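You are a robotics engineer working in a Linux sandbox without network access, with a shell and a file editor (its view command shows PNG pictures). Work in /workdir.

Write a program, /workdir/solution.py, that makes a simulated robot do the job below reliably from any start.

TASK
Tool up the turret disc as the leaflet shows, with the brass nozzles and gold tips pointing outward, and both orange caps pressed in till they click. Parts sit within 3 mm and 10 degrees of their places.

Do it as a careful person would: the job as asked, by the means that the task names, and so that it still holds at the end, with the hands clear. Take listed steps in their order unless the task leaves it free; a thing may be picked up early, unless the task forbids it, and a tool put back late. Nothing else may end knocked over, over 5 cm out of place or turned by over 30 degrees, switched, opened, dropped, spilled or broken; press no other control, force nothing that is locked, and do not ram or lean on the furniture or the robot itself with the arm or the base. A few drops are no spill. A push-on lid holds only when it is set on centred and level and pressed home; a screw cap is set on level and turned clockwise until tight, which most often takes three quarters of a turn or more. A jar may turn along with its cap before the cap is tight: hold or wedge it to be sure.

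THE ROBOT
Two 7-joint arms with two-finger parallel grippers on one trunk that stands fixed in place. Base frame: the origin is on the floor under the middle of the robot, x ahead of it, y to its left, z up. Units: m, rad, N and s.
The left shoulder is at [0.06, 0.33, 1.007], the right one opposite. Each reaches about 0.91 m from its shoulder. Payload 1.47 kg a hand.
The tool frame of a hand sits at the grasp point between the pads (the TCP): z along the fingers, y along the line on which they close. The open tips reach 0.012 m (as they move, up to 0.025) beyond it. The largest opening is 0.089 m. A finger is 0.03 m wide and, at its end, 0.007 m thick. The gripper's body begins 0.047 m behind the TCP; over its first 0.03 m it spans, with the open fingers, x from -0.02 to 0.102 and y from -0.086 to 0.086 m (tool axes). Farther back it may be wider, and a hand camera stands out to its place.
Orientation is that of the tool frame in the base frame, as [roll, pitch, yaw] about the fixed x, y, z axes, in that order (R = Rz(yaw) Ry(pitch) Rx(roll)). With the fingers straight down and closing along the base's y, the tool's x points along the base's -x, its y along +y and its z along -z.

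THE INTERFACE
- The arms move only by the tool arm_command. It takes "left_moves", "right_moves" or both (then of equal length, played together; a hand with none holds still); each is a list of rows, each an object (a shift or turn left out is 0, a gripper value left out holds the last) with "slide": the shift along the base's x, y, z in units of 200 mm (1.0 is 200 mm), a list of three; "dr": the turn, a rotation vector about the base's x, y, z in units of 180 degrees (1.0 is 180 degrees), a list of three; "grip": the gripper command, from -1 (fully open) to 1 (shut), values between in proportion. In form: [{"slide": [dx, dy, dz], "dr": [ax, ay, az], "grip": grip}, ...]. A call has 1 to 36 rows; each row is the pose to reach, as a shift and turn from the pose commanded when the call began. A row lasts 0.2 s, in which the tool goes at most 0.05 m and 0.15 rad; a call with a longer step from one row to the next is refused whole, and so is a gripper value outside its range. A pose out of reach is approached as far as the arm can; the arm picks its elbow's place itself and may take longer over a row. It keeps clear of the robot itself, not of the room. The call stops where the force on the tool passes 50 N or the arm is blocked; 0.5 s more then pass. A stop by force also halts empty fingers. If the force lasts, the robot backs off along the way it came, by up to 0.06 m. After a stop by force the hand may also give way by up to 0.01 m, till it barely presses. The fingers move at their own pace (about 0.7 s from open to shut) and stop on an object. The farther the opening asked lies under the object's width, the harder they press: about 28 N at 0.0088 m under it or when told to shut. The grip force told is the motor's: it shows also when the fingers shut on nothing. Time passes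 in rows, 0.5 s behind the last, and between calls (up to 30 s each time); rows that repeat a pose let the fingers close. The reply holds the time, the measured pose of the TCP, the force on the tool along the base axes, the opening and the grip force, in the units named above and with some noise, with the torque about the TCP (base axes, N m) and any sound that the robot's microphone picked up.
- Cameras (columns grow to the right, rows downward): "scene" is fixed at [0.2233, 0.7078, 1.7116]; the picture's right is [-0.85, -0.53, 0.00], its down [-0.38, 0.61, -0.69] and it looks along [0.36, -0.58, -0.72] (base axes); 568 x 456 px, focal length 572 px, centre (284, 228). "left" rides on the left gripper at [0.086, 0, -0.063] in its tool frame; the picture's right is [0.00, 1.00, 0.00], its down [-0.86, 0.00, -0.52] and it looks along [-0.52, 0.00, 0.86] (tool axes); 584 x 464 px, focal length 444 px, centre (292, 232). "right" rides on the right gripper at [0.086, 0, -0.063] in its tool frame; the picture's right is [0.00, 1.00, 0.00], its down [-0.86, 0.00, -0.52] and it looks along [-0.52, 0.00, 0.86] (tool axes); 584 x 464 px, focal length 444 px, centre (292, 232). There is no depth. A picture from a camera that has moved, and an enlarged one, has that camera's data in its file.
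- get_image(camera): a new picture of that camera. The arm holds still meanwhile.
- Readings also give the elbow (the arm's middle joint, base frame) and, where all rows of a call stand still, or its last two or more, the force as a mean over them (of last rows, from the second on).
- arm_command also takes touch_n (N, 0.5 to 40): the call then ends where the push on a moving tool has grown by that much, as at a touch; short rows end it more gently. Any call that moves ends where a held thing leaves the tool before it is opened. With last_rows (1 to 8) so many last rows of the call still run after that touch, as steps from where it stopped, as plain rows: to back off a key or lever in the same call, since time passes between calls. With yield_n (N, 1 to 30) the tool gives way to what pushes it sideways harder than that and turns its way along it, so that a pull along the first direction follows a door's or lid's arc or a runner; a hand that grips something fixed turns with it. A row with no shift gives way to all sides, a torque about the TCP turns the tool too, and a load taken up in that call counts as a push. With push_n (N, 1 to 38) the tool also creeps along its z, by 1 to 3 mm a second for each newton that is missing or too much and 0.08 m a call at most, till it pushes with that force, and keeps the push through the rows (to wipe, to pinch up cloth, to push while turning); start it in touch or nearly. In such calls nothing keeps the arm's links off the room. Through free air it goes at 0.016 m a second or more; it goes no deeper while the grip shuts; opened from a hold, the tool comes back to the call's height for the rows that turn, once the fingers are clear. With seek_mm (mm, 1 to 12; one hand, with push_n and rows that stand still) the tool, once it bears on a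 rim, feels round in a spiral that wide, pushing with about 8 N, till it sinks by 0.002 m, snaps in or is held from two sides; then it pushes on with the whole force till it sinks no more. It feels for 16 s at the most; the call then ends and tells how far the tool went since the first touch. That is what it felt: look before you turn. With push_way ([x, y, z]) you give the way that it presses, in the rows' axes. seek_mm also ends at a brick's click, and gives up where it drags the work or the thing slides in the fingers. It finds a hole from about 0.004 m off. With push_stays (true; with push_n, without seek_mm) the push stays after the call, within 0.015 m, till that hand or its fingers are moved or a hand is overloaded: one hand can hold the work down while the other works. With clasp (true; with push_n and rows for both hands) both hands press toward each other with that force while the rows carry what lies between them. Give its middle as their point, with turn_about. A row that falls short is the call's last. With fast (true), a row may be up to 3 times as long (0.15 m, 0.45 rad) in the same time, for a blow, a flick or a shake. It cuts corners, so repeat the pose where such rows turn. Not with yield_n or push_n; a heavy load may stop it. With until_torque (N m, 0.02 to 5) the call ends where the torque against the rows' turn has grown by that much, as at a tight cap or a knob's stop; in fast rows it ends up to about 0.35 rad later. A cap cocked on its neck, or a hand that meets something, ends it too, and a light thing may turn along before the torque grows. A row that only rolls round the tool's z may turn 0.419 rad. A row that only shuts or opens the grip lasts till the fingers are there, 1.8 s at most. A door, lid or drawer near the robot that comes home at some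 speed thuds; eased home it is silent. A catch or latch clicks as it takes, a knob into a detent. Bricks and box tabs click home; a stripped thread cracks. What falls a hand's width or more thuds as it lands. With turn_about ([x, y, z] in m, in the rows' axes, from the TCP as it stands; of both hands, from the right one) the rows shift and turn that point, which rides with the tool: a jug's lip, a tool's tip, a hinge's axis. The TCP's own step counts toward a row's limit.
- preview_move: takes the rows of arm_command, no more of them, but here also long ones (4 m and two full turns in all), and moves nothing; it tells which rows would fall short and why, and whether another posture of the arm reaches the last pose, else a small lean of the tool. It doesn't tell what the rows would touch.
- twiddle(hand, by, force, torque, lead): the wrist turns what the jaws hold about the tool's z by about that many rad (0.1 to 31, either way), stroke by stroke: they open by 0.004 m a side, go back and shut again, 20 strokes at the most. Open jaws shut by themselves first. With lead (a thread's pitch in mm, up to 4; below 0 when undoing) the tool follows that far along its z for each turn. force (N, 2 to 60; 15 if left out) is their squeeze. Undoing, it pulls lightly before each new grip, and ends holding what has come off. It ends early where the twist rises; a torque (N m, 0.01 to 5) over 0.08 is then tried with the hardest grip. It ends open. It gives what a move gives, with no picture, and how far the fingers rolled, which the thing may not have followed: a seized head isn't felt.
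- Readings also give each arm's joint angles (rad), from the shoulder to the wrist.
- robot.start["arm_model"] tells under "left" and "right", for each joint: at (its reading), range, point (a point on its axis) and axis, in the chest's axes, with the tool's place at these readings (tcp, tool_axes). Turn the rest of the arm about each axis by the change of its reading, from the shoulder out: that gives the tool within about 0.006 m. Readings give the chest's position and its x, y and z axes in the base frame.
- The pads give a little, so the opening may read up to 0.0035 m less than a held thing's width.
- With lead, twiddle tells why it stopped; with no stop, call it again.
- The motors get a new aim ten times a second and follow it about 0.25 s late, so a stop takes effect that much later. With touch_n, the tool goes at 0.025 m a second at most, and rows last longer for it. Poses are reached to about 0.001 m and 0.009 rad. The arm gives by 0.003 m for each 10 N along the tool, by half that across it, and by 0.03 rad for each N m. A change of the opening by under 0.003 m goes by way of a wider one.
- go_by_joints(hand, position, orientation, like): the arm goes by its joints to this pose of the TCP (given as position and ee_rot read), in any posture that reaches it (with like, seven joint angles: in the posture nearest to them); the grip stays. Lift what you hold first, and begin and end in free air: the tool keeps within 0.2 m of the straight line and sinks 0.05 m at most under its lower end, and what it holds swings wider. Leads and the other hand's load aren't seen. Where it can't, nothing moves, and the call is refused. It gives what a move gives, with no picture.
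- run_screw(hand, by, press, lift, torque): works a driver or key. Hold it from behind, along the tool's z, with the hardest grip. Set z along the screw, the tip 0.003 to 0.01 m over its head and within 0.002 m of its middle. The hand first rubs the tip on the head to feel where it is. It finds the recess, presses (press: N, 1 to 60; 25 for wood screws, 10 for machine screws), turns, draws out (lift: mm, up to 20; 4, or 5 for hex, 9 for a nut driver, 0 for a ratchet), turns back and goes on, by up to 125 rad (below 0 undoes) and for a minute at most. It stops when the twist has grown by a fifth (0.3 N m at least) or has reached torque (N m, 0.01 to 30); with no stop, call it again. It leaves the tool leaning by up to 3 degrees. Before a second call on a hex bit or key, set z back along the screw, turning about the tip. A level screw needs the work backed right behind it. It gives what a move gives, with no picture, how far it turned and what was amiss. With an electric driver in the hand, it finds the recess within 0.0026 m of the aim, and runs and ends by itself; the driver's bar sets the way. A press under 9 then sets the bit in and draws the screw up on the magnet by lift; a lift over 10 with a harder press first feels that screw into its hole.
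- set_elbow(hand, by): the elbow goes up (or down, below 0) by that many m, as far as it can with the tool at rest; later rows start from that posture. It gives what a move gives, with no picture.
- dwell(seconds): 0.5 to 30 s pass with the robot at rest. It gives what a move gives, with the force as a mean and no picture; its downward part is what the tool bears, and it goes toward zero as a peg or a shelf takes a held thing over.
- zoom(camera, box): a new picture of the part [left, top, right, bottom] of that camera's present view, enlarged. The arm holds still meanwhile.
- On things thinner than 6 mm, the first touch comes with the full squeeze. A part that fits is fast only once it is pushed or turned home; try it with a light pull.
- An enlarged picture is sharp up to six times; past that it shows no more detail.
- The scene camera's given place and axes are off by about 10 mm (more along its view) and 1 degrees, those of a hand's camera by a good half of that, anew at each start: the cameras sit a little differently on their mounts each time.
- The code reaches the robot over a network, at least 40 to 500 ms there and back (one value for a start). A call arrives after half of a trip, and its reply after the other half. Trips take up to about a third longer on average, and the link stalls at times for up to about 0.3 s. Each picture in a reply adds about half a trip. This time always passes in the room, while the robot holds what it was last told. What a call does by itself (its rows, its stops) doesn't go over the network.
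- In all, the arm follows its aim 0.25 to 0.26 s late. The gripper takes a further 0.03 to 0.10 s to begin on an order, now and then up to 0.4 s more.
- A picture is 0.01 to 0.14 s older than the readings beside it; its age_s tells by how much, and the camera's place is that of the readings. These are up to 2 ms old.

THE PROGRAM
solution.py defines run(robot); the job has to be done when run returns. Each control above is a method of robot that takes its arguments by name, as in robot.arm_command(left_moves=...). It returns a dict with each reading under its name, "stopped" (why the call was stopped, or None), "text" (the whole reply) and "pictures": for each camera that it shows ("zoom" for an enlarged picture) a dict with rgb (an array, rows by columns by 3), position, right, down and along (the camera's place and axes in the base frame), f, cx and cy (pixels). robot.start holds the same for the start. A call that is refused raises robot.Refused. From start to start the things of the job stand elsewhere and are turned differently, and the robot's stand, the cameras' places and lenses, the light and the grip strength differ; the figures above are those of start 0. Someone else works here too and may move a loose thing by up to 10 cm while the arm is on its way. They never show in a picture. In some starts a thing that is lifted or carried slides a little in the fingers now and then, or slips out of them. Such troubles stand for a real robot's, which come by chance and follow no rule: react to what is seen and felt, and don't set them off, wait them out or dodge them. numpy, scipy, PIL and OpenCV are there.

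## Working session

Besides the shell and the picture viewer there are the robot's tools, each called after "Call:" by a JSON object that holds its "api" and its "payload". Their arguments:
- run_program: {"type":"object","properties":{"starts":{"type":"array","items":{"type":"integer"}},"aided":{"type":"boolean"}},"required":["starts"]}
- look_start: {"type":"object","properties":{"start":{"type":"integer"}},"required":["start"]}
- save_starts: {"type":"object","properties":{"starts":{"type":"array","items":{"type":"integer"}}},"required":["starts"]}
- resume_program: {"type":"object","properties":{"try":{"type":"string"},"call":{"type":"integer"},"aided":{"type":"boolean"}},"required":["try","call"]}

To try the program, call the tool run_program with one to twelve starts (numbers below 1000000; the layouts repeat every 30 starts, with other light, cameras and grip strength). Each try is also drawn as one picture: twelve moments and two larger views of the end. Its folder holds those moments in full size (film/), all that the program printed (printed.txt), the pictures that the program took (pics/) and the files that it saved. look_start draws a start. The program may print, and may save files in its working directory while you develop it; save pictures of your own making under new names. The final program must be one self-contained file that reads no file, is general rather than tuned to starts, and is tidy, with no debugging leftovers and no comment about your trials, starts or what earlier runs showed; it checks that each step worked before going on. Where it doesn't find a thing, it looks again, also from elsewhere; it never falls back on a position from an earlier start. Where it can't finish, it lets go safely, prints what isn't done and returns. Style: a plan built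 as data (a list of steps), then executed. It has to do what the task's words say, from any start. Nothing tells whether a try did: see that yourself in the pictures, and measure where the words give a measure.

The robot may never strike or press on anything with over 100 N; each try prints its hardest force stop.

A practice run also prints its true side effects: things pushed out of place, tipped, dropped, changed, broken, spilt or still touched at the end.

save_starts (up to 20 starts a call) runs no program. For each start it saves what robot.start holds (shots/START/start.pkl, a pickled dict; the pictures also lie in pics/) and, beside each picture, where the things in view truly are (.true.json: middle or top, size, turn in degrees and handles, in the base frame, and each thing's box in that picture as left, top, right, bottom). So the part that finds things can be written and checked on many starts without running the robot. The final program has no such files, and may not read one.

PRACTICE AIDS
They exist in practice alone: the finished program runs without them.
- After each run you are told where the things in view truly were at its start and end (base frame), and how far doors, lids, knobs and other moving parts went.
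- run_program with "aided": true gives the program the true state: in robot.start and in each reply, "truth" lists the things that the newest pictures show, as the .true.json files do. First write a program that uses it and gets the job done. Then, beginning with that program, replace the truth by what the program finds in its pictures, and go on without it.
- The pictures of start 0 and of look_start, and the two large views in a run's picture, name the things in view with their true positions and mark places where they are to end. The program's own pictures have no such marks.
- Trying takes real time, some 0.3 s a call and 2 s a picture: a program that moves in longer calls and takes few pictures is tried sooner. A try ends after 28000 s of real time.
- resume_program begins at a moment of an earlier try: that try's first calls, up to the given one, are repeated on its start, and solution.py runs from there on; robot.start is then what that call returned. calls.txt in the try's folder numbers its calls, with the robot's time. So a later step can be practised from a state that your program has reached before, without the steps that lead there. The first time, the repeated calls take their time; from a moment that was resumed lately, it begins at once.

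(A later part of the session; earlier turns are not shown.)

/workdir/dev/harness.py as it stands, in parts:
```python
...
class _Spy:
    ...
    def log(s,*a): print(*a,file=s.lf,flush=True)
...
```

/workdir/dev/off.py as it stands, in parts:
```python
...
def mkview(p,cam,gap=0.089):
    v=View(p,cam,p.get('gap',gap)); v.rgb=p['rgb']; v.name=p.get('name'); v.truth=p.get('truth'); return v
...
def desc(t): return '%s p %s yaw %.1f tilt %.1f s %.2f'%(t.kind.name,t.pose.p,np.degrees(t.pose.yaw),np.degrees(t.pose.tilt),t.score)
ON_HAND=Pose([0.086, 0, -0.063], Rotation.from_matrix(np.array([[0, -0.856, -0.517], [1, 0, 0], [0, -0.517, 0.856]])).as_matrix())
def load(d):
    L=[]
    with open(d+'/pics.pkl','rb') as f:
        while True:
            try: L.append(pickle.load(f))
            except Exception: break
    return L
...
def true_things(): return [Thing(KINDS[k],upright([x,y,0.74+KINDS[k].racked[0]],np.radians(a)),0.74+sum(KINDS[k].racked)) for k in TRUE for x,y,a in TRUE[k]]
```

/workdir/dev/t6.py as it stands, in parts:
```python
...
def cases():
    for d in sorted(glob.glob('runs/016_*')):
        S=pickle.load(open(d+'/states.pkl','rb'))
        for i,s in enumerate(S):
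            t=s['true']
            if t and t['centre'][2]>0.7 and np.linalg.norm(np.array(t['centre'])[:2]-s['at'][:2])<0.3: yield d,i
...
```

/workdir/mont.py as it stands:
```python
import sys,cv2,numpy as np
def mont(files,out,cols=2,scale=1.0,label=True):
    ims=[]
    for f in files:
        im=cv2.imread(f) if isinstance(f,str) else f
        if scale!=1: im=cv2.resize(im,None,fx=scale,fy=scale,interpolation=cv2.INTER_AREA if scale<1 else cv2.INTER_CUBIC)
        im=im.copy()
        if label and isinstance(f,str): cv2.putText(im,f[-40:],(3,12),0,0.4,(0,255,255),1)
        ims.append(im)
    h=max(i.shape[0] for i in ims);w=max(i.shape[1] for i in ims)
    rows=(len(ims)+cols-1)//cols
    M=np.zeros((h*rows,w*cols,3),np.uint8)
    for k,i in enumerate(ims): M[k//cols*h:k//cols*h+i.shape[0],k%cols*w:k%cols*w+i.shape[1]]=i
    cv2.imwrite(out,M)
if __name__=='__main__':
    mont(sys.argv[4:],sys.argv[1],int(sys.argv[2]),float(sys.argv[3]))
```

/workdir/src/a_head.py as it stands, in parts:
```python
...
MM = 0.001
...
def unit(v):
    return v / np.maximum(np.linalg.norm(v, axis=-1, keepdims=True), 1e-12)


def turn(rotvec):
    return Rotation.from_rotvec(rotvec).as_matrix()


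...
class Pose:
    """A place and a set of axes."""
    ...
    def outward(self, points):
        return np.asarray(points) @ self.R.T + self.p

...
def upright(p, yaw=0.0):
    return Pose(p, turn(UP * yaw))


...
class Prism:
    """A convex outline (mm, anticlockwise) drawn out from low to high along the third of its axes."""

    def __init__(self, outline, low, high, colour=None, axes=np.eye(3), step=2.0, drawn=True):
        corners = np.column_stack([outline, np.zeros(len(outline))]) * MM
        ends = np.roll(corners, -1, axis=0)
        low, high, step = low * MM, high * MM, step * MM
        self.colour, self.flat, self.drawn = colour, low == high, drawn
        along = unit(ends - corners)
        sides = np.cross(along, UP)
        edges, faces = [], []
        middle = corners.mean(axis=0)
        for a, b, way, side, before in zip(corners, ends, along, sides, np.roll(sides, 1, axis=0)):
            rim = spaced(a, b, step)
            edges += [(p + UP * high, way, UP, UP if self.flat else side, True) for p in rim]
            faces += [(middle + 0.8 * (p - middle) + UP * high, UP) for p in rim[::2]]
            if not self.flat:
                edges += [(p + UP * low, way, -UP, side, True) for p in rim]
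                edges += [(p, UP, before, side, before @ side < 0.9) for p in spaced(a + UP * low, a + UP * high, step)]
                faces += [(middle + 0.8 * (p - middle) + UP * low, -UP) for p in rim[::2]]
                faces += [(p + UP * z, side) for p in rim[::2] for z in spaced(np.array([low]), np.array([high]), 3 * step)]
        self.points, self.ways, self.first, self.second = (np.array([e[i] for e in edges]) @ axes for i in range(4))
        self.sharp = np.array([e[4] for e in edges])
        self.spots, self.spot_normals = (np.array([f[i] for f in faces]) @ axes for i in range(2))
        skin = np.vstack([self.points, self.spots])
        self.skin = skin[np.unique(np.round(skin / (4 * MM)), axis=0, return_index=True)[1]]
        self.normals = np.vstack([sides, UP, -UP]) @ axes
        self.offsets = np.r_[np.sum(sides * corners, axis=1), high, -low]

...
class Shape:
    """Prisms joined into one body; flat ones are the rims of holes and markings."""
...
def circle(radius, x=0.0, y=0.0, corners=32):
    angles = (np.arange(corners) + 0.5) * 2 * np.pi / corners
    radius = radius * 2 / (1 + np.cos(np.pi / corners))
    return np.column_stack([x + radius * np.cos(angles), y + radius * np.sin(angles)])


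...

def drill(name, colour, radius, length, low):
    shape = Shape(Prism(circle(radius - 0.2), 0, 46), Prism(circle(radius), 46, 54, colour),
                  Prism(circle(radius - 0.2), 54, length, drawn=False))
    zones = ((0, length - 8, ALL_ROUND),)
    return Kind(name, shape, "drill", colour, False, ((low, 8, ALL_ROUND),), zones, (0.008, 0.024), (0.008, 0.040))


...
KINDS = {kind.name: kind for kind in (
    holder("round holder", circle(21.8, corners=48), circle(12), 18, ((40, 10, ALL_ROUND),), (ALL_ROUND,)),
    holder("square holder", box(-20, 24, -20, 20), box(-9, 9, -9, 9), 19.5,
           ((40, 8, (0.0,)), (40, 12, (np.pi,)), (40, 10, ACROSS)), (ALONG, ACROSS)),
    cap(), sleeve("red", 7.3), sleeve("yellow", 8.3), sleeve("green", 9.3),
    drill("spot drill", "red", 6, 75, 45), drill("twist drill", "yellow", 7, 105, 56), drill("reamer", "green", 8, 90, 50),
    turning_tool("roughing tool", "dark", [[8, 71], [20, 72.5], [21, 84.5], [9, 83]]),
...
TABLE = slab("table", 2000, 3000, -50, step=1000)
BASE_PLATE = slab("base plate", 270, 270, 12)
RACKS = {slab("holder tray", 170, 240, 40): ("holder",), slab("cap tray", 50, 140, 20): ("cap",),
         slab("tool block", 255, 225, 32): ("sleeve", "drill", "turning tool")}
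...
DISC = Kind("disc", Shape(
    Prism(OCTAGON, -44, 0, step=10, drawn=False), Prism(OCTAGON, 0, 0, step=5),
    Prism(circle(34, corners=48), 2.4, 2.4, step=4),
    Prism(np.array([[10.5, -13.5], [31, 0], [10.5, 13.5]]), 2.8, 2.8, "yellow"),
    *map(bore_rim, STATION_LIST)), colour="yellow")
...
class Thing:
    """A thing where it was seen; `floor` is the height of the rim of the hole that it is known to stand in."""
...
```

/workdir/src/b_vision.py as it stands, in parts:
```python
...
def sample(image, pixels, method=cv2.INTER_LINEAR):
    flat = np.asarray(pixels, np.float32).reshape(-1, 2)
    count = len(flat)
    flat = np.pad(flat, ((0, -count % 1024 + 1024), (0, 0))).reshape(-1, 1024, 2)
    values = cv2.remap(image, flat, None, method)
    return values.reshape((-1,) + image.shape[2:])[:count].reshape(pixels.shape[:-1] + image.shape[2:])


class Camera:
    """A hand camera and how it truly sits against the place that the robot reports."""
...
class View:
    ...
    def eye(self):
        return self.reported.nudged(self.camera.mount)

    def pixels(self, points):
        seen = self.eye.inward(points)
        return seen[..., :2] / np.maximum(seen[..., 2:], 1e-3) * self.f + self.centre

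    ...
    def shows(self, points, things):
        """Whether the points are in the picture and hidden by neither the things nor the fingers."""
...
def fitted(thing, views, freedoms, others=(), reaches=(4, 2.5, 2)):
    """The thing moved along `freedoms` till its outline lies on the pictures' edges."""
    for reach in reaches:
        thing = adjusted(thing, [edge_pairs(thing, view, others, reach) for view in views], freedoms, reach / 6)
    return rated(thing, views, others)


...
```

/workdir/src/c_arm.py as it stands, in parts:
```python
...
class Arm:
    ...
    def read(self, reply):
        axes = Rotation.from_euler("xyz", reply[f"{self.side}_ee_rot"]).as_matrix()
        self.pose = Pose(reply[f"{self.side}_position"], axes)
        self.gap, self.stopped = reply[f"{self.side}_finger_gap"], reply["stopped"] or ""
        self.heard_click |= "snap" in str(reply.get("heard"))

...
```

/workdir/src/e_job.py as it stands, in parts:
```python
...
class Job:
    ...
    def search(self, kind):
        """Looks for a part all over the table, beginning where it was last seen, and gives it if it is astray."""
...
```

View /workdir/pics/a.png

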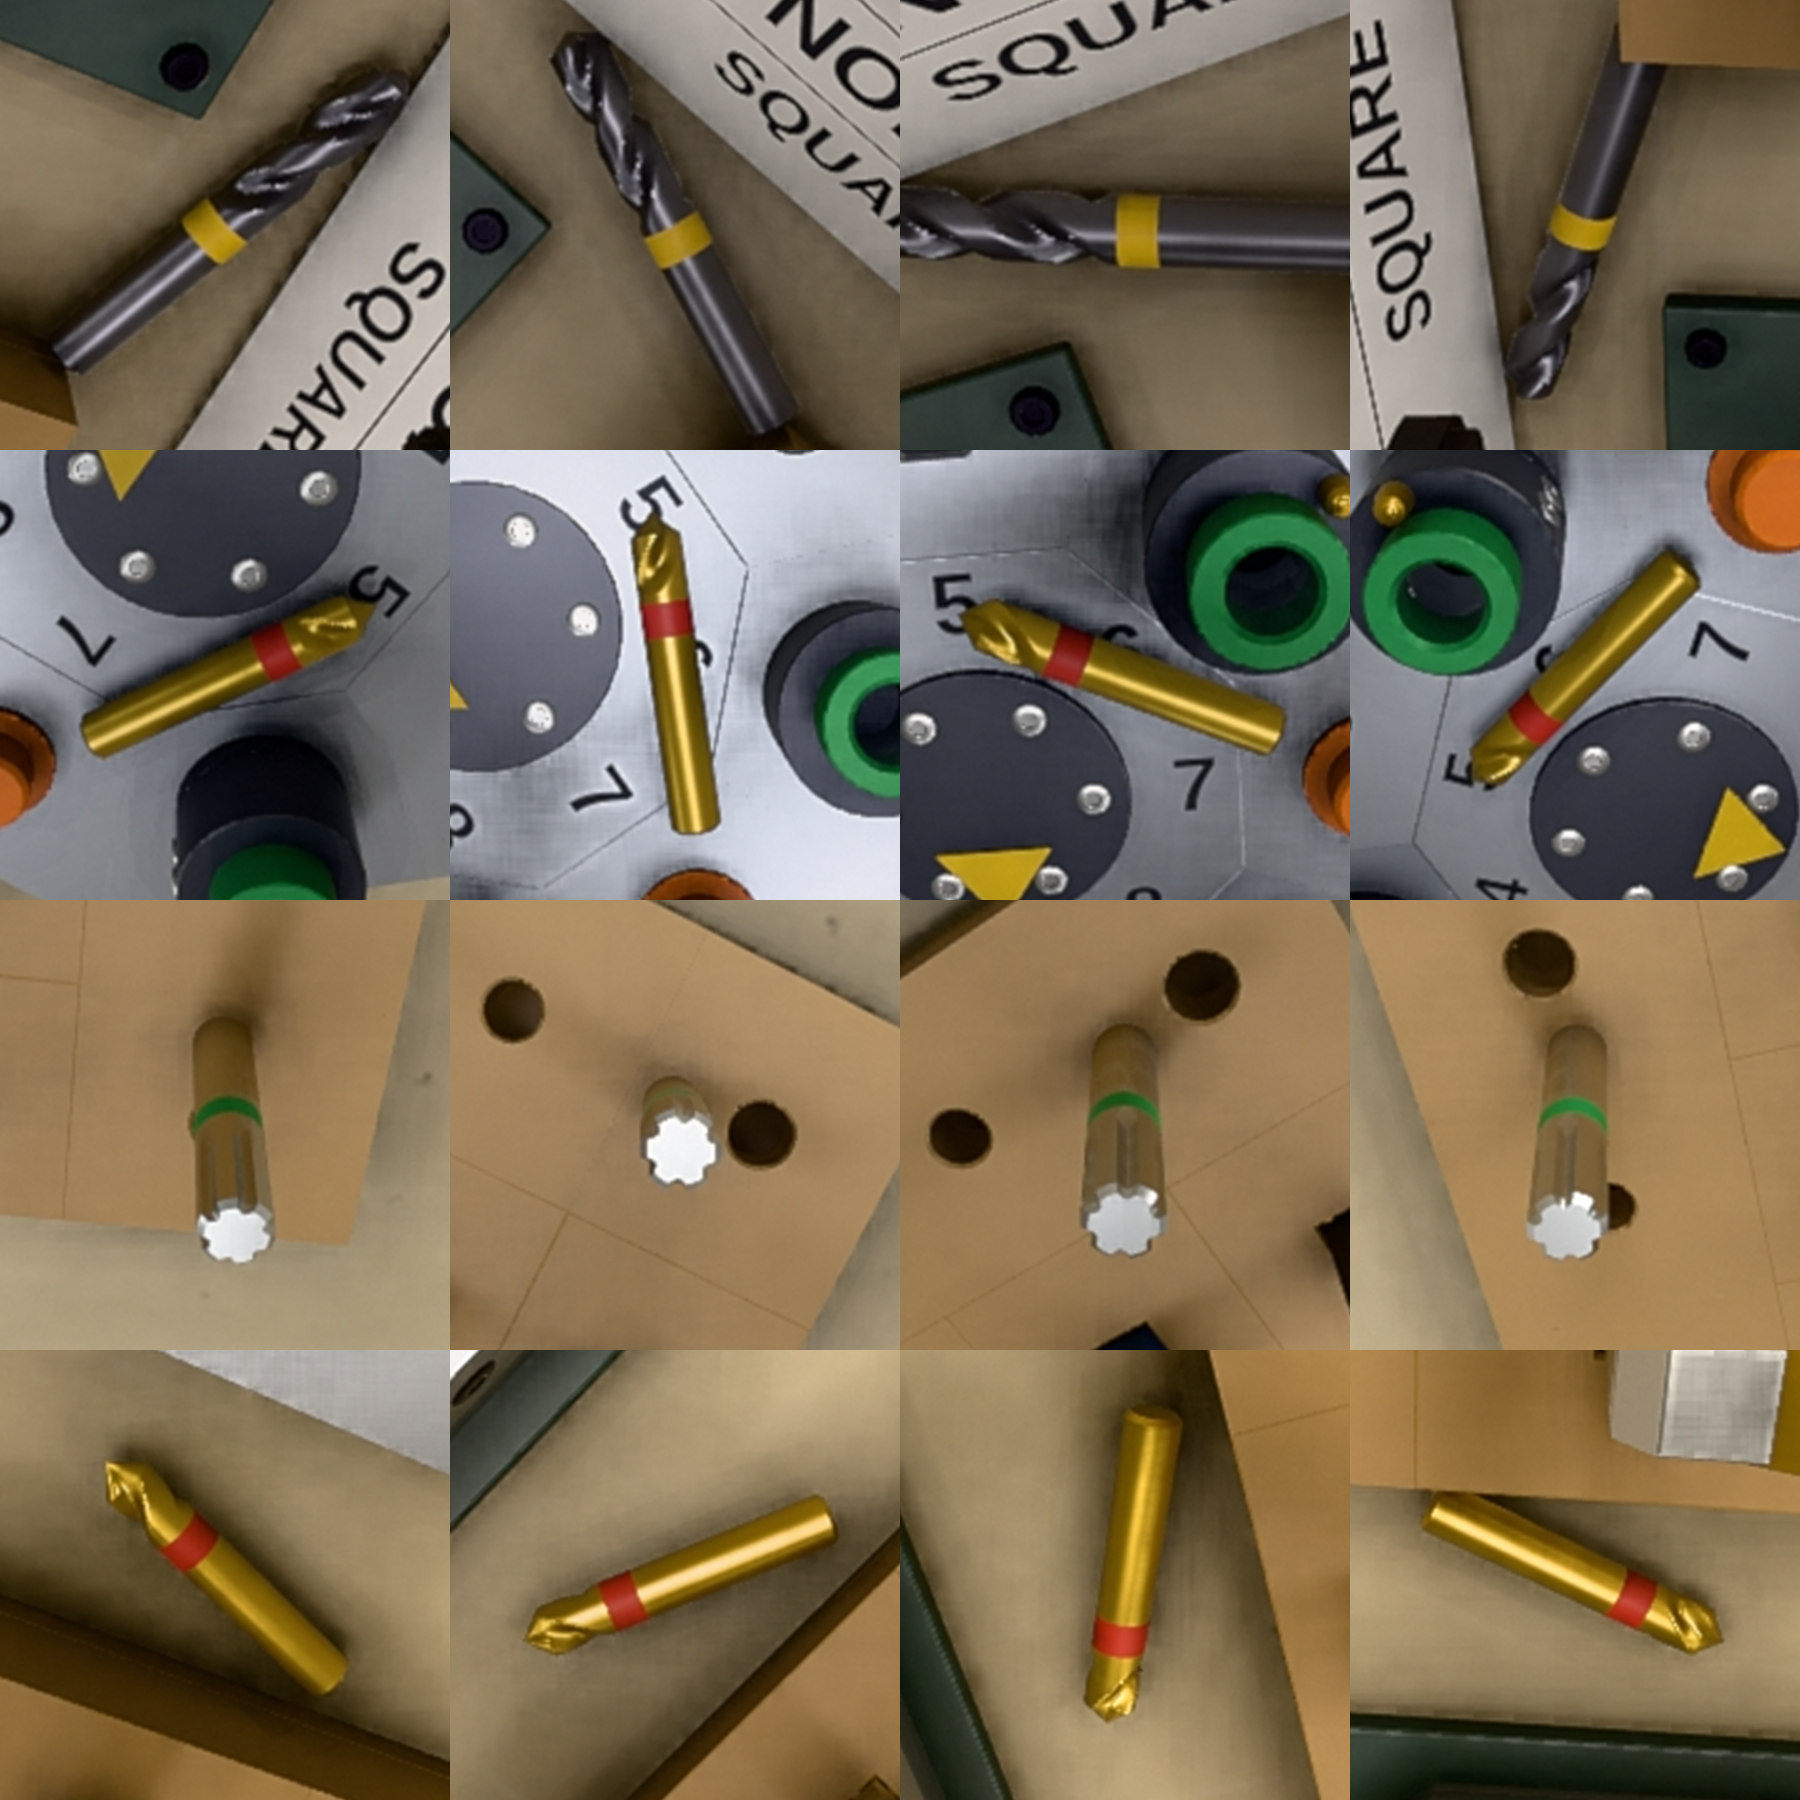

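```bash
cd /workdir; cp -r src dev/src_v3; python - <<'E'
import re
p='/workdir/src/a_head.py'; s=open(p).read()
s=s.replace('''def drill(name, colour, radius, length, low):
    shape = Shape(Prism(circle(radius - 0.2), 0, 46), Prism(circle(radius), 46, 54, colour),
                  Prism(circle(radius - 0.2), 54, length, drawn=False))
''','''def drill(name, colour, radius, length, point, low):
    shape = Shape(Prism(circle(radius - 0.2), 0, 46), Prism(circle(radius), 46, 54, colour),
                  Prism(circle(radius - 0.2), 54, length - point), Prism(circle(2, corners=8), length - point, length, drawn=False))
''')
s=s.replace('''drill("spot drill", "red", 6, 75, 45), drill("twist drill", "yellow", 7, 105, 56), drill("reamer", "green", 8, 90, 50),''','''drill("spot drill", "red", 6, 75, 6, 45), drill("twist drill", "yellow", 7, 105, 4, 56), drill("reamer", "green", 8, 90, 1, 50),''')
open(p,'w').write(s)
E
cat > dev/cases.py <<'E'
exec(open('/workdir/dev/off.py').read())
import re, multiprocessing as mp
cv2.setNumThreads(1)
ALLK={**KINDS,'disc':DISC,'table':TABLE,'base plate':BASE_PLATE,**{k.name:k for k in RACKS}}
FURN=[Thing(ALLK[n],upright([*c,0.74])) for n,c in [('table',(0.66,0)),('holder tray',(0.64,0.32)),('cap tray',(0.8,0.32)),('tool block',(0.67,-0.32)),('base plate',(0.66,0))]]
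def cams_of(d):
    C=pickle.load(open(d+'/cams.pkl','rb')); cams={}
    for s,(p,R,m) in C.items(): cams[s]=Camera(Pose(p,R)); cams[s].mount=m
    return cams
def old_cases():
    return [r for r in pickle.load(open('/workdir/dev/fallen.pkl','rb')) if r[2]]
def old_setup(d,i):
    d='/workdir/'+d
    S=pickle.load(open(d+'/states.pkl','rb')); s=S[i]; L=load(d); C=pickle.load(open(d+'/cams.pkl','rb'))
    cams={k:Camera(ON_HAND) for k in C}
    for k in C: cams[k].mount=C[k][2]
    V=[mkview(p,cams[p['side']]) for p in L[s['first']:s['first']+4]]
    known=[Thing(ALLK.get(n,DISC),Pose(p,R),f) for n,p,R,f in s['things']]+FURN
    return s,V,known
def old_kind(c): return pickle.load(open('/workdir/'+c[0]+'/states.pkl','rb'))[c[1]]['kind']
def states(d):
    out=[]
    with open(d+'/states.pkl','rb') as f:
        while True:
            try: out.append(pickle.load(f))
            except Exception: return out
def events(d,tag):
    """log lines with this tag, with the number of the last picture and the state before"""
    S=states(d); last=None
    for l in open(d+'/log.txt'):
        m=re.search(r'pic (\d+)',l)
        if m: last=int(m[1])
        if l.startswith(tag):
            s=[x for x in S if x['pic']<=last][-1]
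            yield l.strip(),last,s,[Thing(ALLK[n],Pose(p,R),f) for n,p,R,f in s['things']]
E
cat > /tmp/c.py <<'E'
exec(open('/workdir/dev/cases.py').read())
def roughness(thing, prism, views, others):
    spots, normals = thing.pose.outward(prism.spots), prism.spot_normals @ thing.pose.R.T
    axis = thing.pose.R[:, 2]; vals=[]
    for view in views:
        shown = (np.abs(normals@axis)<0.5)&(np.sum(normals * unit(view.eye.p - spots), axis=1) > 0.5) & (spots[:, 2] > thing.floor + MM) & view.shows(spots, [thing, *others])
        px=view.pixels(spots[shown]); along=unit(view.pixels(spots[shown]+MM*axis)-px)
        g=sample(view.grain,px); c=np.column_stack([along[:,0]**2-along[:,1]**2,2*along[:,0]*along[:,1]]); s=c[:,::-1]*[-1,1]
        vals+=list(np.column_stack([(np.linalg.norm(g,axis=1)+np.sum(g*c,axis=1))/2,np.sum(g*s,axis=1),-np.sum(g*c,axis=1)]))
    return np.mean(vals,axis=0).round(2) if len(vals)>5 else None,len(vals)
for c,F,ok in old_cases():
    k=old_kind(c)
    if KINDS[k].stage!='drill': continue
    s,V,known=old_setup(*c); t=Thing(KINDS[k],Pose(*F[0][:2])); t=fitted(t,V,np.eye(6),known,(3,2))
    fl=fitted(Thing(t.kind,t.pose@Pose([0,0,0.1],turn([np.pi,0,0]))),V,np.eye(6),known,(3,2))
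    print(c,k,'old %.2f new %.2f flip %.2f'%(F[0][2],t.score,fl.score),'tilt %.0f'%np.degrees(t.pose.tilt),[roughness(t,t.kind.shape.prisms[i],V,known) for i in (0,2)])
for r in ('020_start1','020_start3','020_start5'):
    d='/workdir/runs/'+r; L=load(d); cams=cams_of(d)
    for l,last,s,known in events(d,'slab tool block'):
        V=[mkview(p,cams[p['side']]) for p in L[last-3:last+1]] 
        for t in true_things():
            if t.kind.stage=='drill':
                t=fitted(t,V,(X,Y)); print(r,desc(t),[roughness(t,t.kind.shape.prisms[i],V,()) for i in (0,2)])
        break
E
sed -i 's/s=\[x for x in S if x\[.pic.\]<=last\]\[-1\]/s=([S[0]]+[x for x in S if x["pic"]<=last])[-1]/' dev/cases.py; OMP_NUM_THREADS=1 python /tmp/c.py
```

```text
('runs/016_start3', 3) spot drill old 0.57 new 0.48 flip 0.17 tilt 90 [(array([ 0.01, -0.01,  0.84]), 324), (array([ 0.13, -0.19,  0.53]), 121)]
('runs/016_start3', 4) twist drill old 0.64 new 0.60 flip 0.58 tilt 89 [(array([ 0.03, -0.02,  0.69]), 320), (array([ 0.15, -0.14,  0.47]), 320)]
('runs/016_start3', 5) reamer old 0.74 new 0.68 flip 0.54 tilt 0 [(array([ 0.1 , -0.09,  0.07]), 54), (array([ 0.04, -0.06,  0.34]), 47)]
('runs/016_start7', 3) spot drill old 0.81 new 0.70 flip 0.45 tilt 0 [(array([0.13, 0.  , 0.01]), 53), (array([ 0.2 , -0.05,  0.07]), 24)]
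('runs/016_start7', 4) twist drill old 0.82 new 0.73 flip 0.73 tilt 0 [(array([ 0.18,  0.01, -0.12]), 25), (array([ 0.24, -0.25,  0.  ]), 78)]
('runs/016_start7', 5) reamer old 0.63 new 0.61 flip 0.44 tilt 91 [(array([0.01, 0.01, 0.7 ]), 320), (array([0.03, 0.01, 0.75]), 241)]
('runs/016_start8', 3) spot drill old 0.47 new 0.41 flip 0.13 tilt 90 [(array([0.  , 0.01, 0.85]), 314), (array([ 0.06, -0.03,  0.7 ]), 126)]
('runs/016_start8', 4) twist drill old 0.59 new 0.58 flip 0.56 tilt 89 [(array([ 0.02, -0.02,  0.77]), 320), (array([ 0.18, -0.13,  0.42]), 320)]
('runs/016_start8', 5) reamer old 0.56 new 0.58 flip 0.44 tilt 83 [(array([0.02, 0.05, 0.68]), 309), (array([ 0.04, -0.01,  0.78]), 246)]
('runs/016_start9', 3) spot drill old 0.52 new 0.47 flip 0.18 tilt 87 [(array([ 0.01, -0.  ,  0.82]), 310), (array([ 0.25, -0.08,  0.18]), 120)]
('runs/016_start9', 4) twist drill old 0.58 new 0.57 flip 0.54 tilt 89 [(array([ 0.02, -0.01,  0.74]), 317), (array([ 0.18, -0.19,  0.4 ]), 313)]
('runs/016_start9', 5) reamer old 0.72 new 0.66 flip 0.51 tilt 0 [(array([ 0.2 , -0.04, -0.12]), 56), (array([ 0.06, -0.05,  0.31]), 48)]
020_start1 spot drill p [ 0.7541 -0.245   0.748 ] yaw 0.0 tilt 0.0 s 0.58 [(array([ 0.36, -0.11, -0.33]), 24), (array([ 0.44, -0.27, -0.25]), 20)]
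020_start1 twist drill p [ 0.7542 -0.3201  0.748 ] yaw 0.0 tilt 0.0 s 0.65 [(None, 0), (array([ 0.39, -0.19, -0.24]), 51)]
020_start1 reamer p [ 0.7543 -0.3953  0.748 ] yaw 0.0 tilt 0.0 s 0.58 [(array([ 0.37,  0.01, -0.31]), 28), (array([0.1 , 0.02, 0.24]), 42)]
020_start3 spot drill p [ 0.7561 -0.2452  0.748 ] yaw 0.0 tilt 0.0 s 0.58 [(array([ 0.39, -0.14, -0.32]), 24), (array([ 0.37, -0.24, -0.05]), 22)]
020_start3 twist drill p [ 0.7553 -0.3202  0.748 ] yaw 0.0 tilt 0.0 s 0.64 [(None, 1), (array([ 0.39, -0.19, -0.18]), 61)]
020_start3 reamer p [ 0.7546 -0.3952  0.748 ] yaw 0.0 tilt 0.0 s 0.59 [(array([ 0.46,  0.03, -0.4 ]), 28), (array([0.13, 0.02, 0.23]), 42)]
020_start5 spot drill p [ 0.7543 -0.2452  0.748 ] yaw 0.0 tilt 0.0 s 0.61 [(array([ 0.43, -0.15, -0.38]), 25), (array([ 0.35, -0.24, -0.14]), 21)]
020_start5 twist drill p [ 0.7544 -0.3203  0.748 ] yaw 0.0 tilt 0.0 s 0.68 [(None, 0), (array([ 0.33, -0.2 , -0.16]), 47)]
020_start5 reamer p [ 0.7543 -0.3954  0.748 ] yaw 0.0 tilt 0.0 s 0.61 [(array([ 0.39,  0.03, -0.33]), 26), (array([0.08, 0.03, 0.27]), 42)]
```

```bash
cd /workdir; python - <<'E'
p='/workdir/src/a_head.py'; s=open(p).read()
s=s.replace('''Prism(circle(radius - 0.2), 54, length - point), Prism(circle(2, corners=8), length - point, length, drawn=False))''','''Prism(circle(radius - 0.2), 54, length - point, sharp=point < 2), Prism(circle(2), length - point, length, drawn=False))''')
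s=s.replace("axes=np.eye(3), step=2.0, drawn=True):","axes=np.eye(3), step=2.0, drawn=True, sharp=True):")
s=s.replace("self.sharp = np.array([e[4] for e in edges])","self.sharp = np.array([e[4] and sharp for e in edges])")
open(p,'w').write(s)
E
OMP_NUM_THREADS=1 python /tmp/c.py | cut -c1-90
```

```text
('runs/016_start3', 3) spot drill old 0.57 new 0.52 flip 0.21 tilt 90 [(array([ 0.01, -0.0
('runs/016_start3', 4) twist drill old 0.64 new 0.62 flip 0.59 tilt 89 [(array([ 0.03, -0.
('runs/016_start3', 5) reamer old 0.74 new 0.68 flip 0.54 tilt 0 [(array([ 0.1 , -0.09,  0
('runs/016_start7', 3) spot drill old 0.81 new 0.75 flip 0.40 tilt 0 [(array([ 0.13, -0.01
('runs/016_start7', 4) twist drill old 0.82 new 0.76 flip 0.72 tilt 0 [(array([ 0.18,  0.0
('runs/016_start7', 5) reamer old 0.63 new 0.61 flip 0.44 tilt 91 [(array([0.01, 0.01, 0.7
('runs/016_start8', 3) spot drill old 0.47 new 0.44 flip 0.17 tilt 89 [(array([0.  , 0.01,
('runs/016_start8', 4) twist drill old 0.59 new 0.60 flip 0.57 tilt 90 [(array([ 0.02, -0.
('runs/016_start8', 5) reamer old 0.56 new 0.58 flip 0.44 tilt 83 [(array([0.02, 0.05, 0.6
('runs/016_start9', 3) spot drill old 0.52 new 0.49 flip 0.21 tilt 87 [(array([ 0.01, -0.0
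('runs/016_start9', 4) twist drill old 0.58 new 0.58 flip 0.55 tilt 89 [(array([ 0.02, -0.
('runs/016_start9', 5) reamer old 0.72 new 0.66 flip 0.51 tilt 0 [(array([ 0.2 , -0.04, -0
020_start1 spot drill p [ 0.7541 -0.245   0.748 ] yaw 0.0 tilt 0.0 s 0.63 [(array([ 0.36, 
020_start1 twist drill p [ 0.7542 -0.3201  0.748 ] yaw 0.0 tilt 0.0 s 0.68 [(None, 0), (ar
020_start1 reamer p [ 0.7543 -0.3953  0.748 ] yaw 0.0 tilt 0.0 s 0.58 [(array([ 0.37,  0.0
020_start3 spot drill p [ 0.7561 -0.2451  0.748 ] yaw 0.0 tilt 0.0 s 0.64 [(array([ 0.39, 
020_start3 twist drill p [ 0.7553 -0.3202  0.748 ] yaw 0.0 tilt 0.0 s 0.69 [(None, 0), (ar
020_start3 reamer p [ 0.7546 -0.3952  0.748 ] yaw 0.0 tilt 0.0 s 0.59 [(array([ 0.46,  0.0
020_start5 spot drill p [ 0.7543 -0.2452  0.748 ] yaw 0.0 tilt 0.0 s 0.67 [(array([ 0.43, 
020_start5 twist drill p [ 0.7543 -0.3203  0.748 ] yaw 0.0 tilt 0.0 s 0.71 [(None, 0), (ar
020_start5 reamer p [ 0.7543 -0.3954  0.748 ] yaw 0.0 tilt 0.0 s 0.61 [(array([ 0.39,  0.0
```

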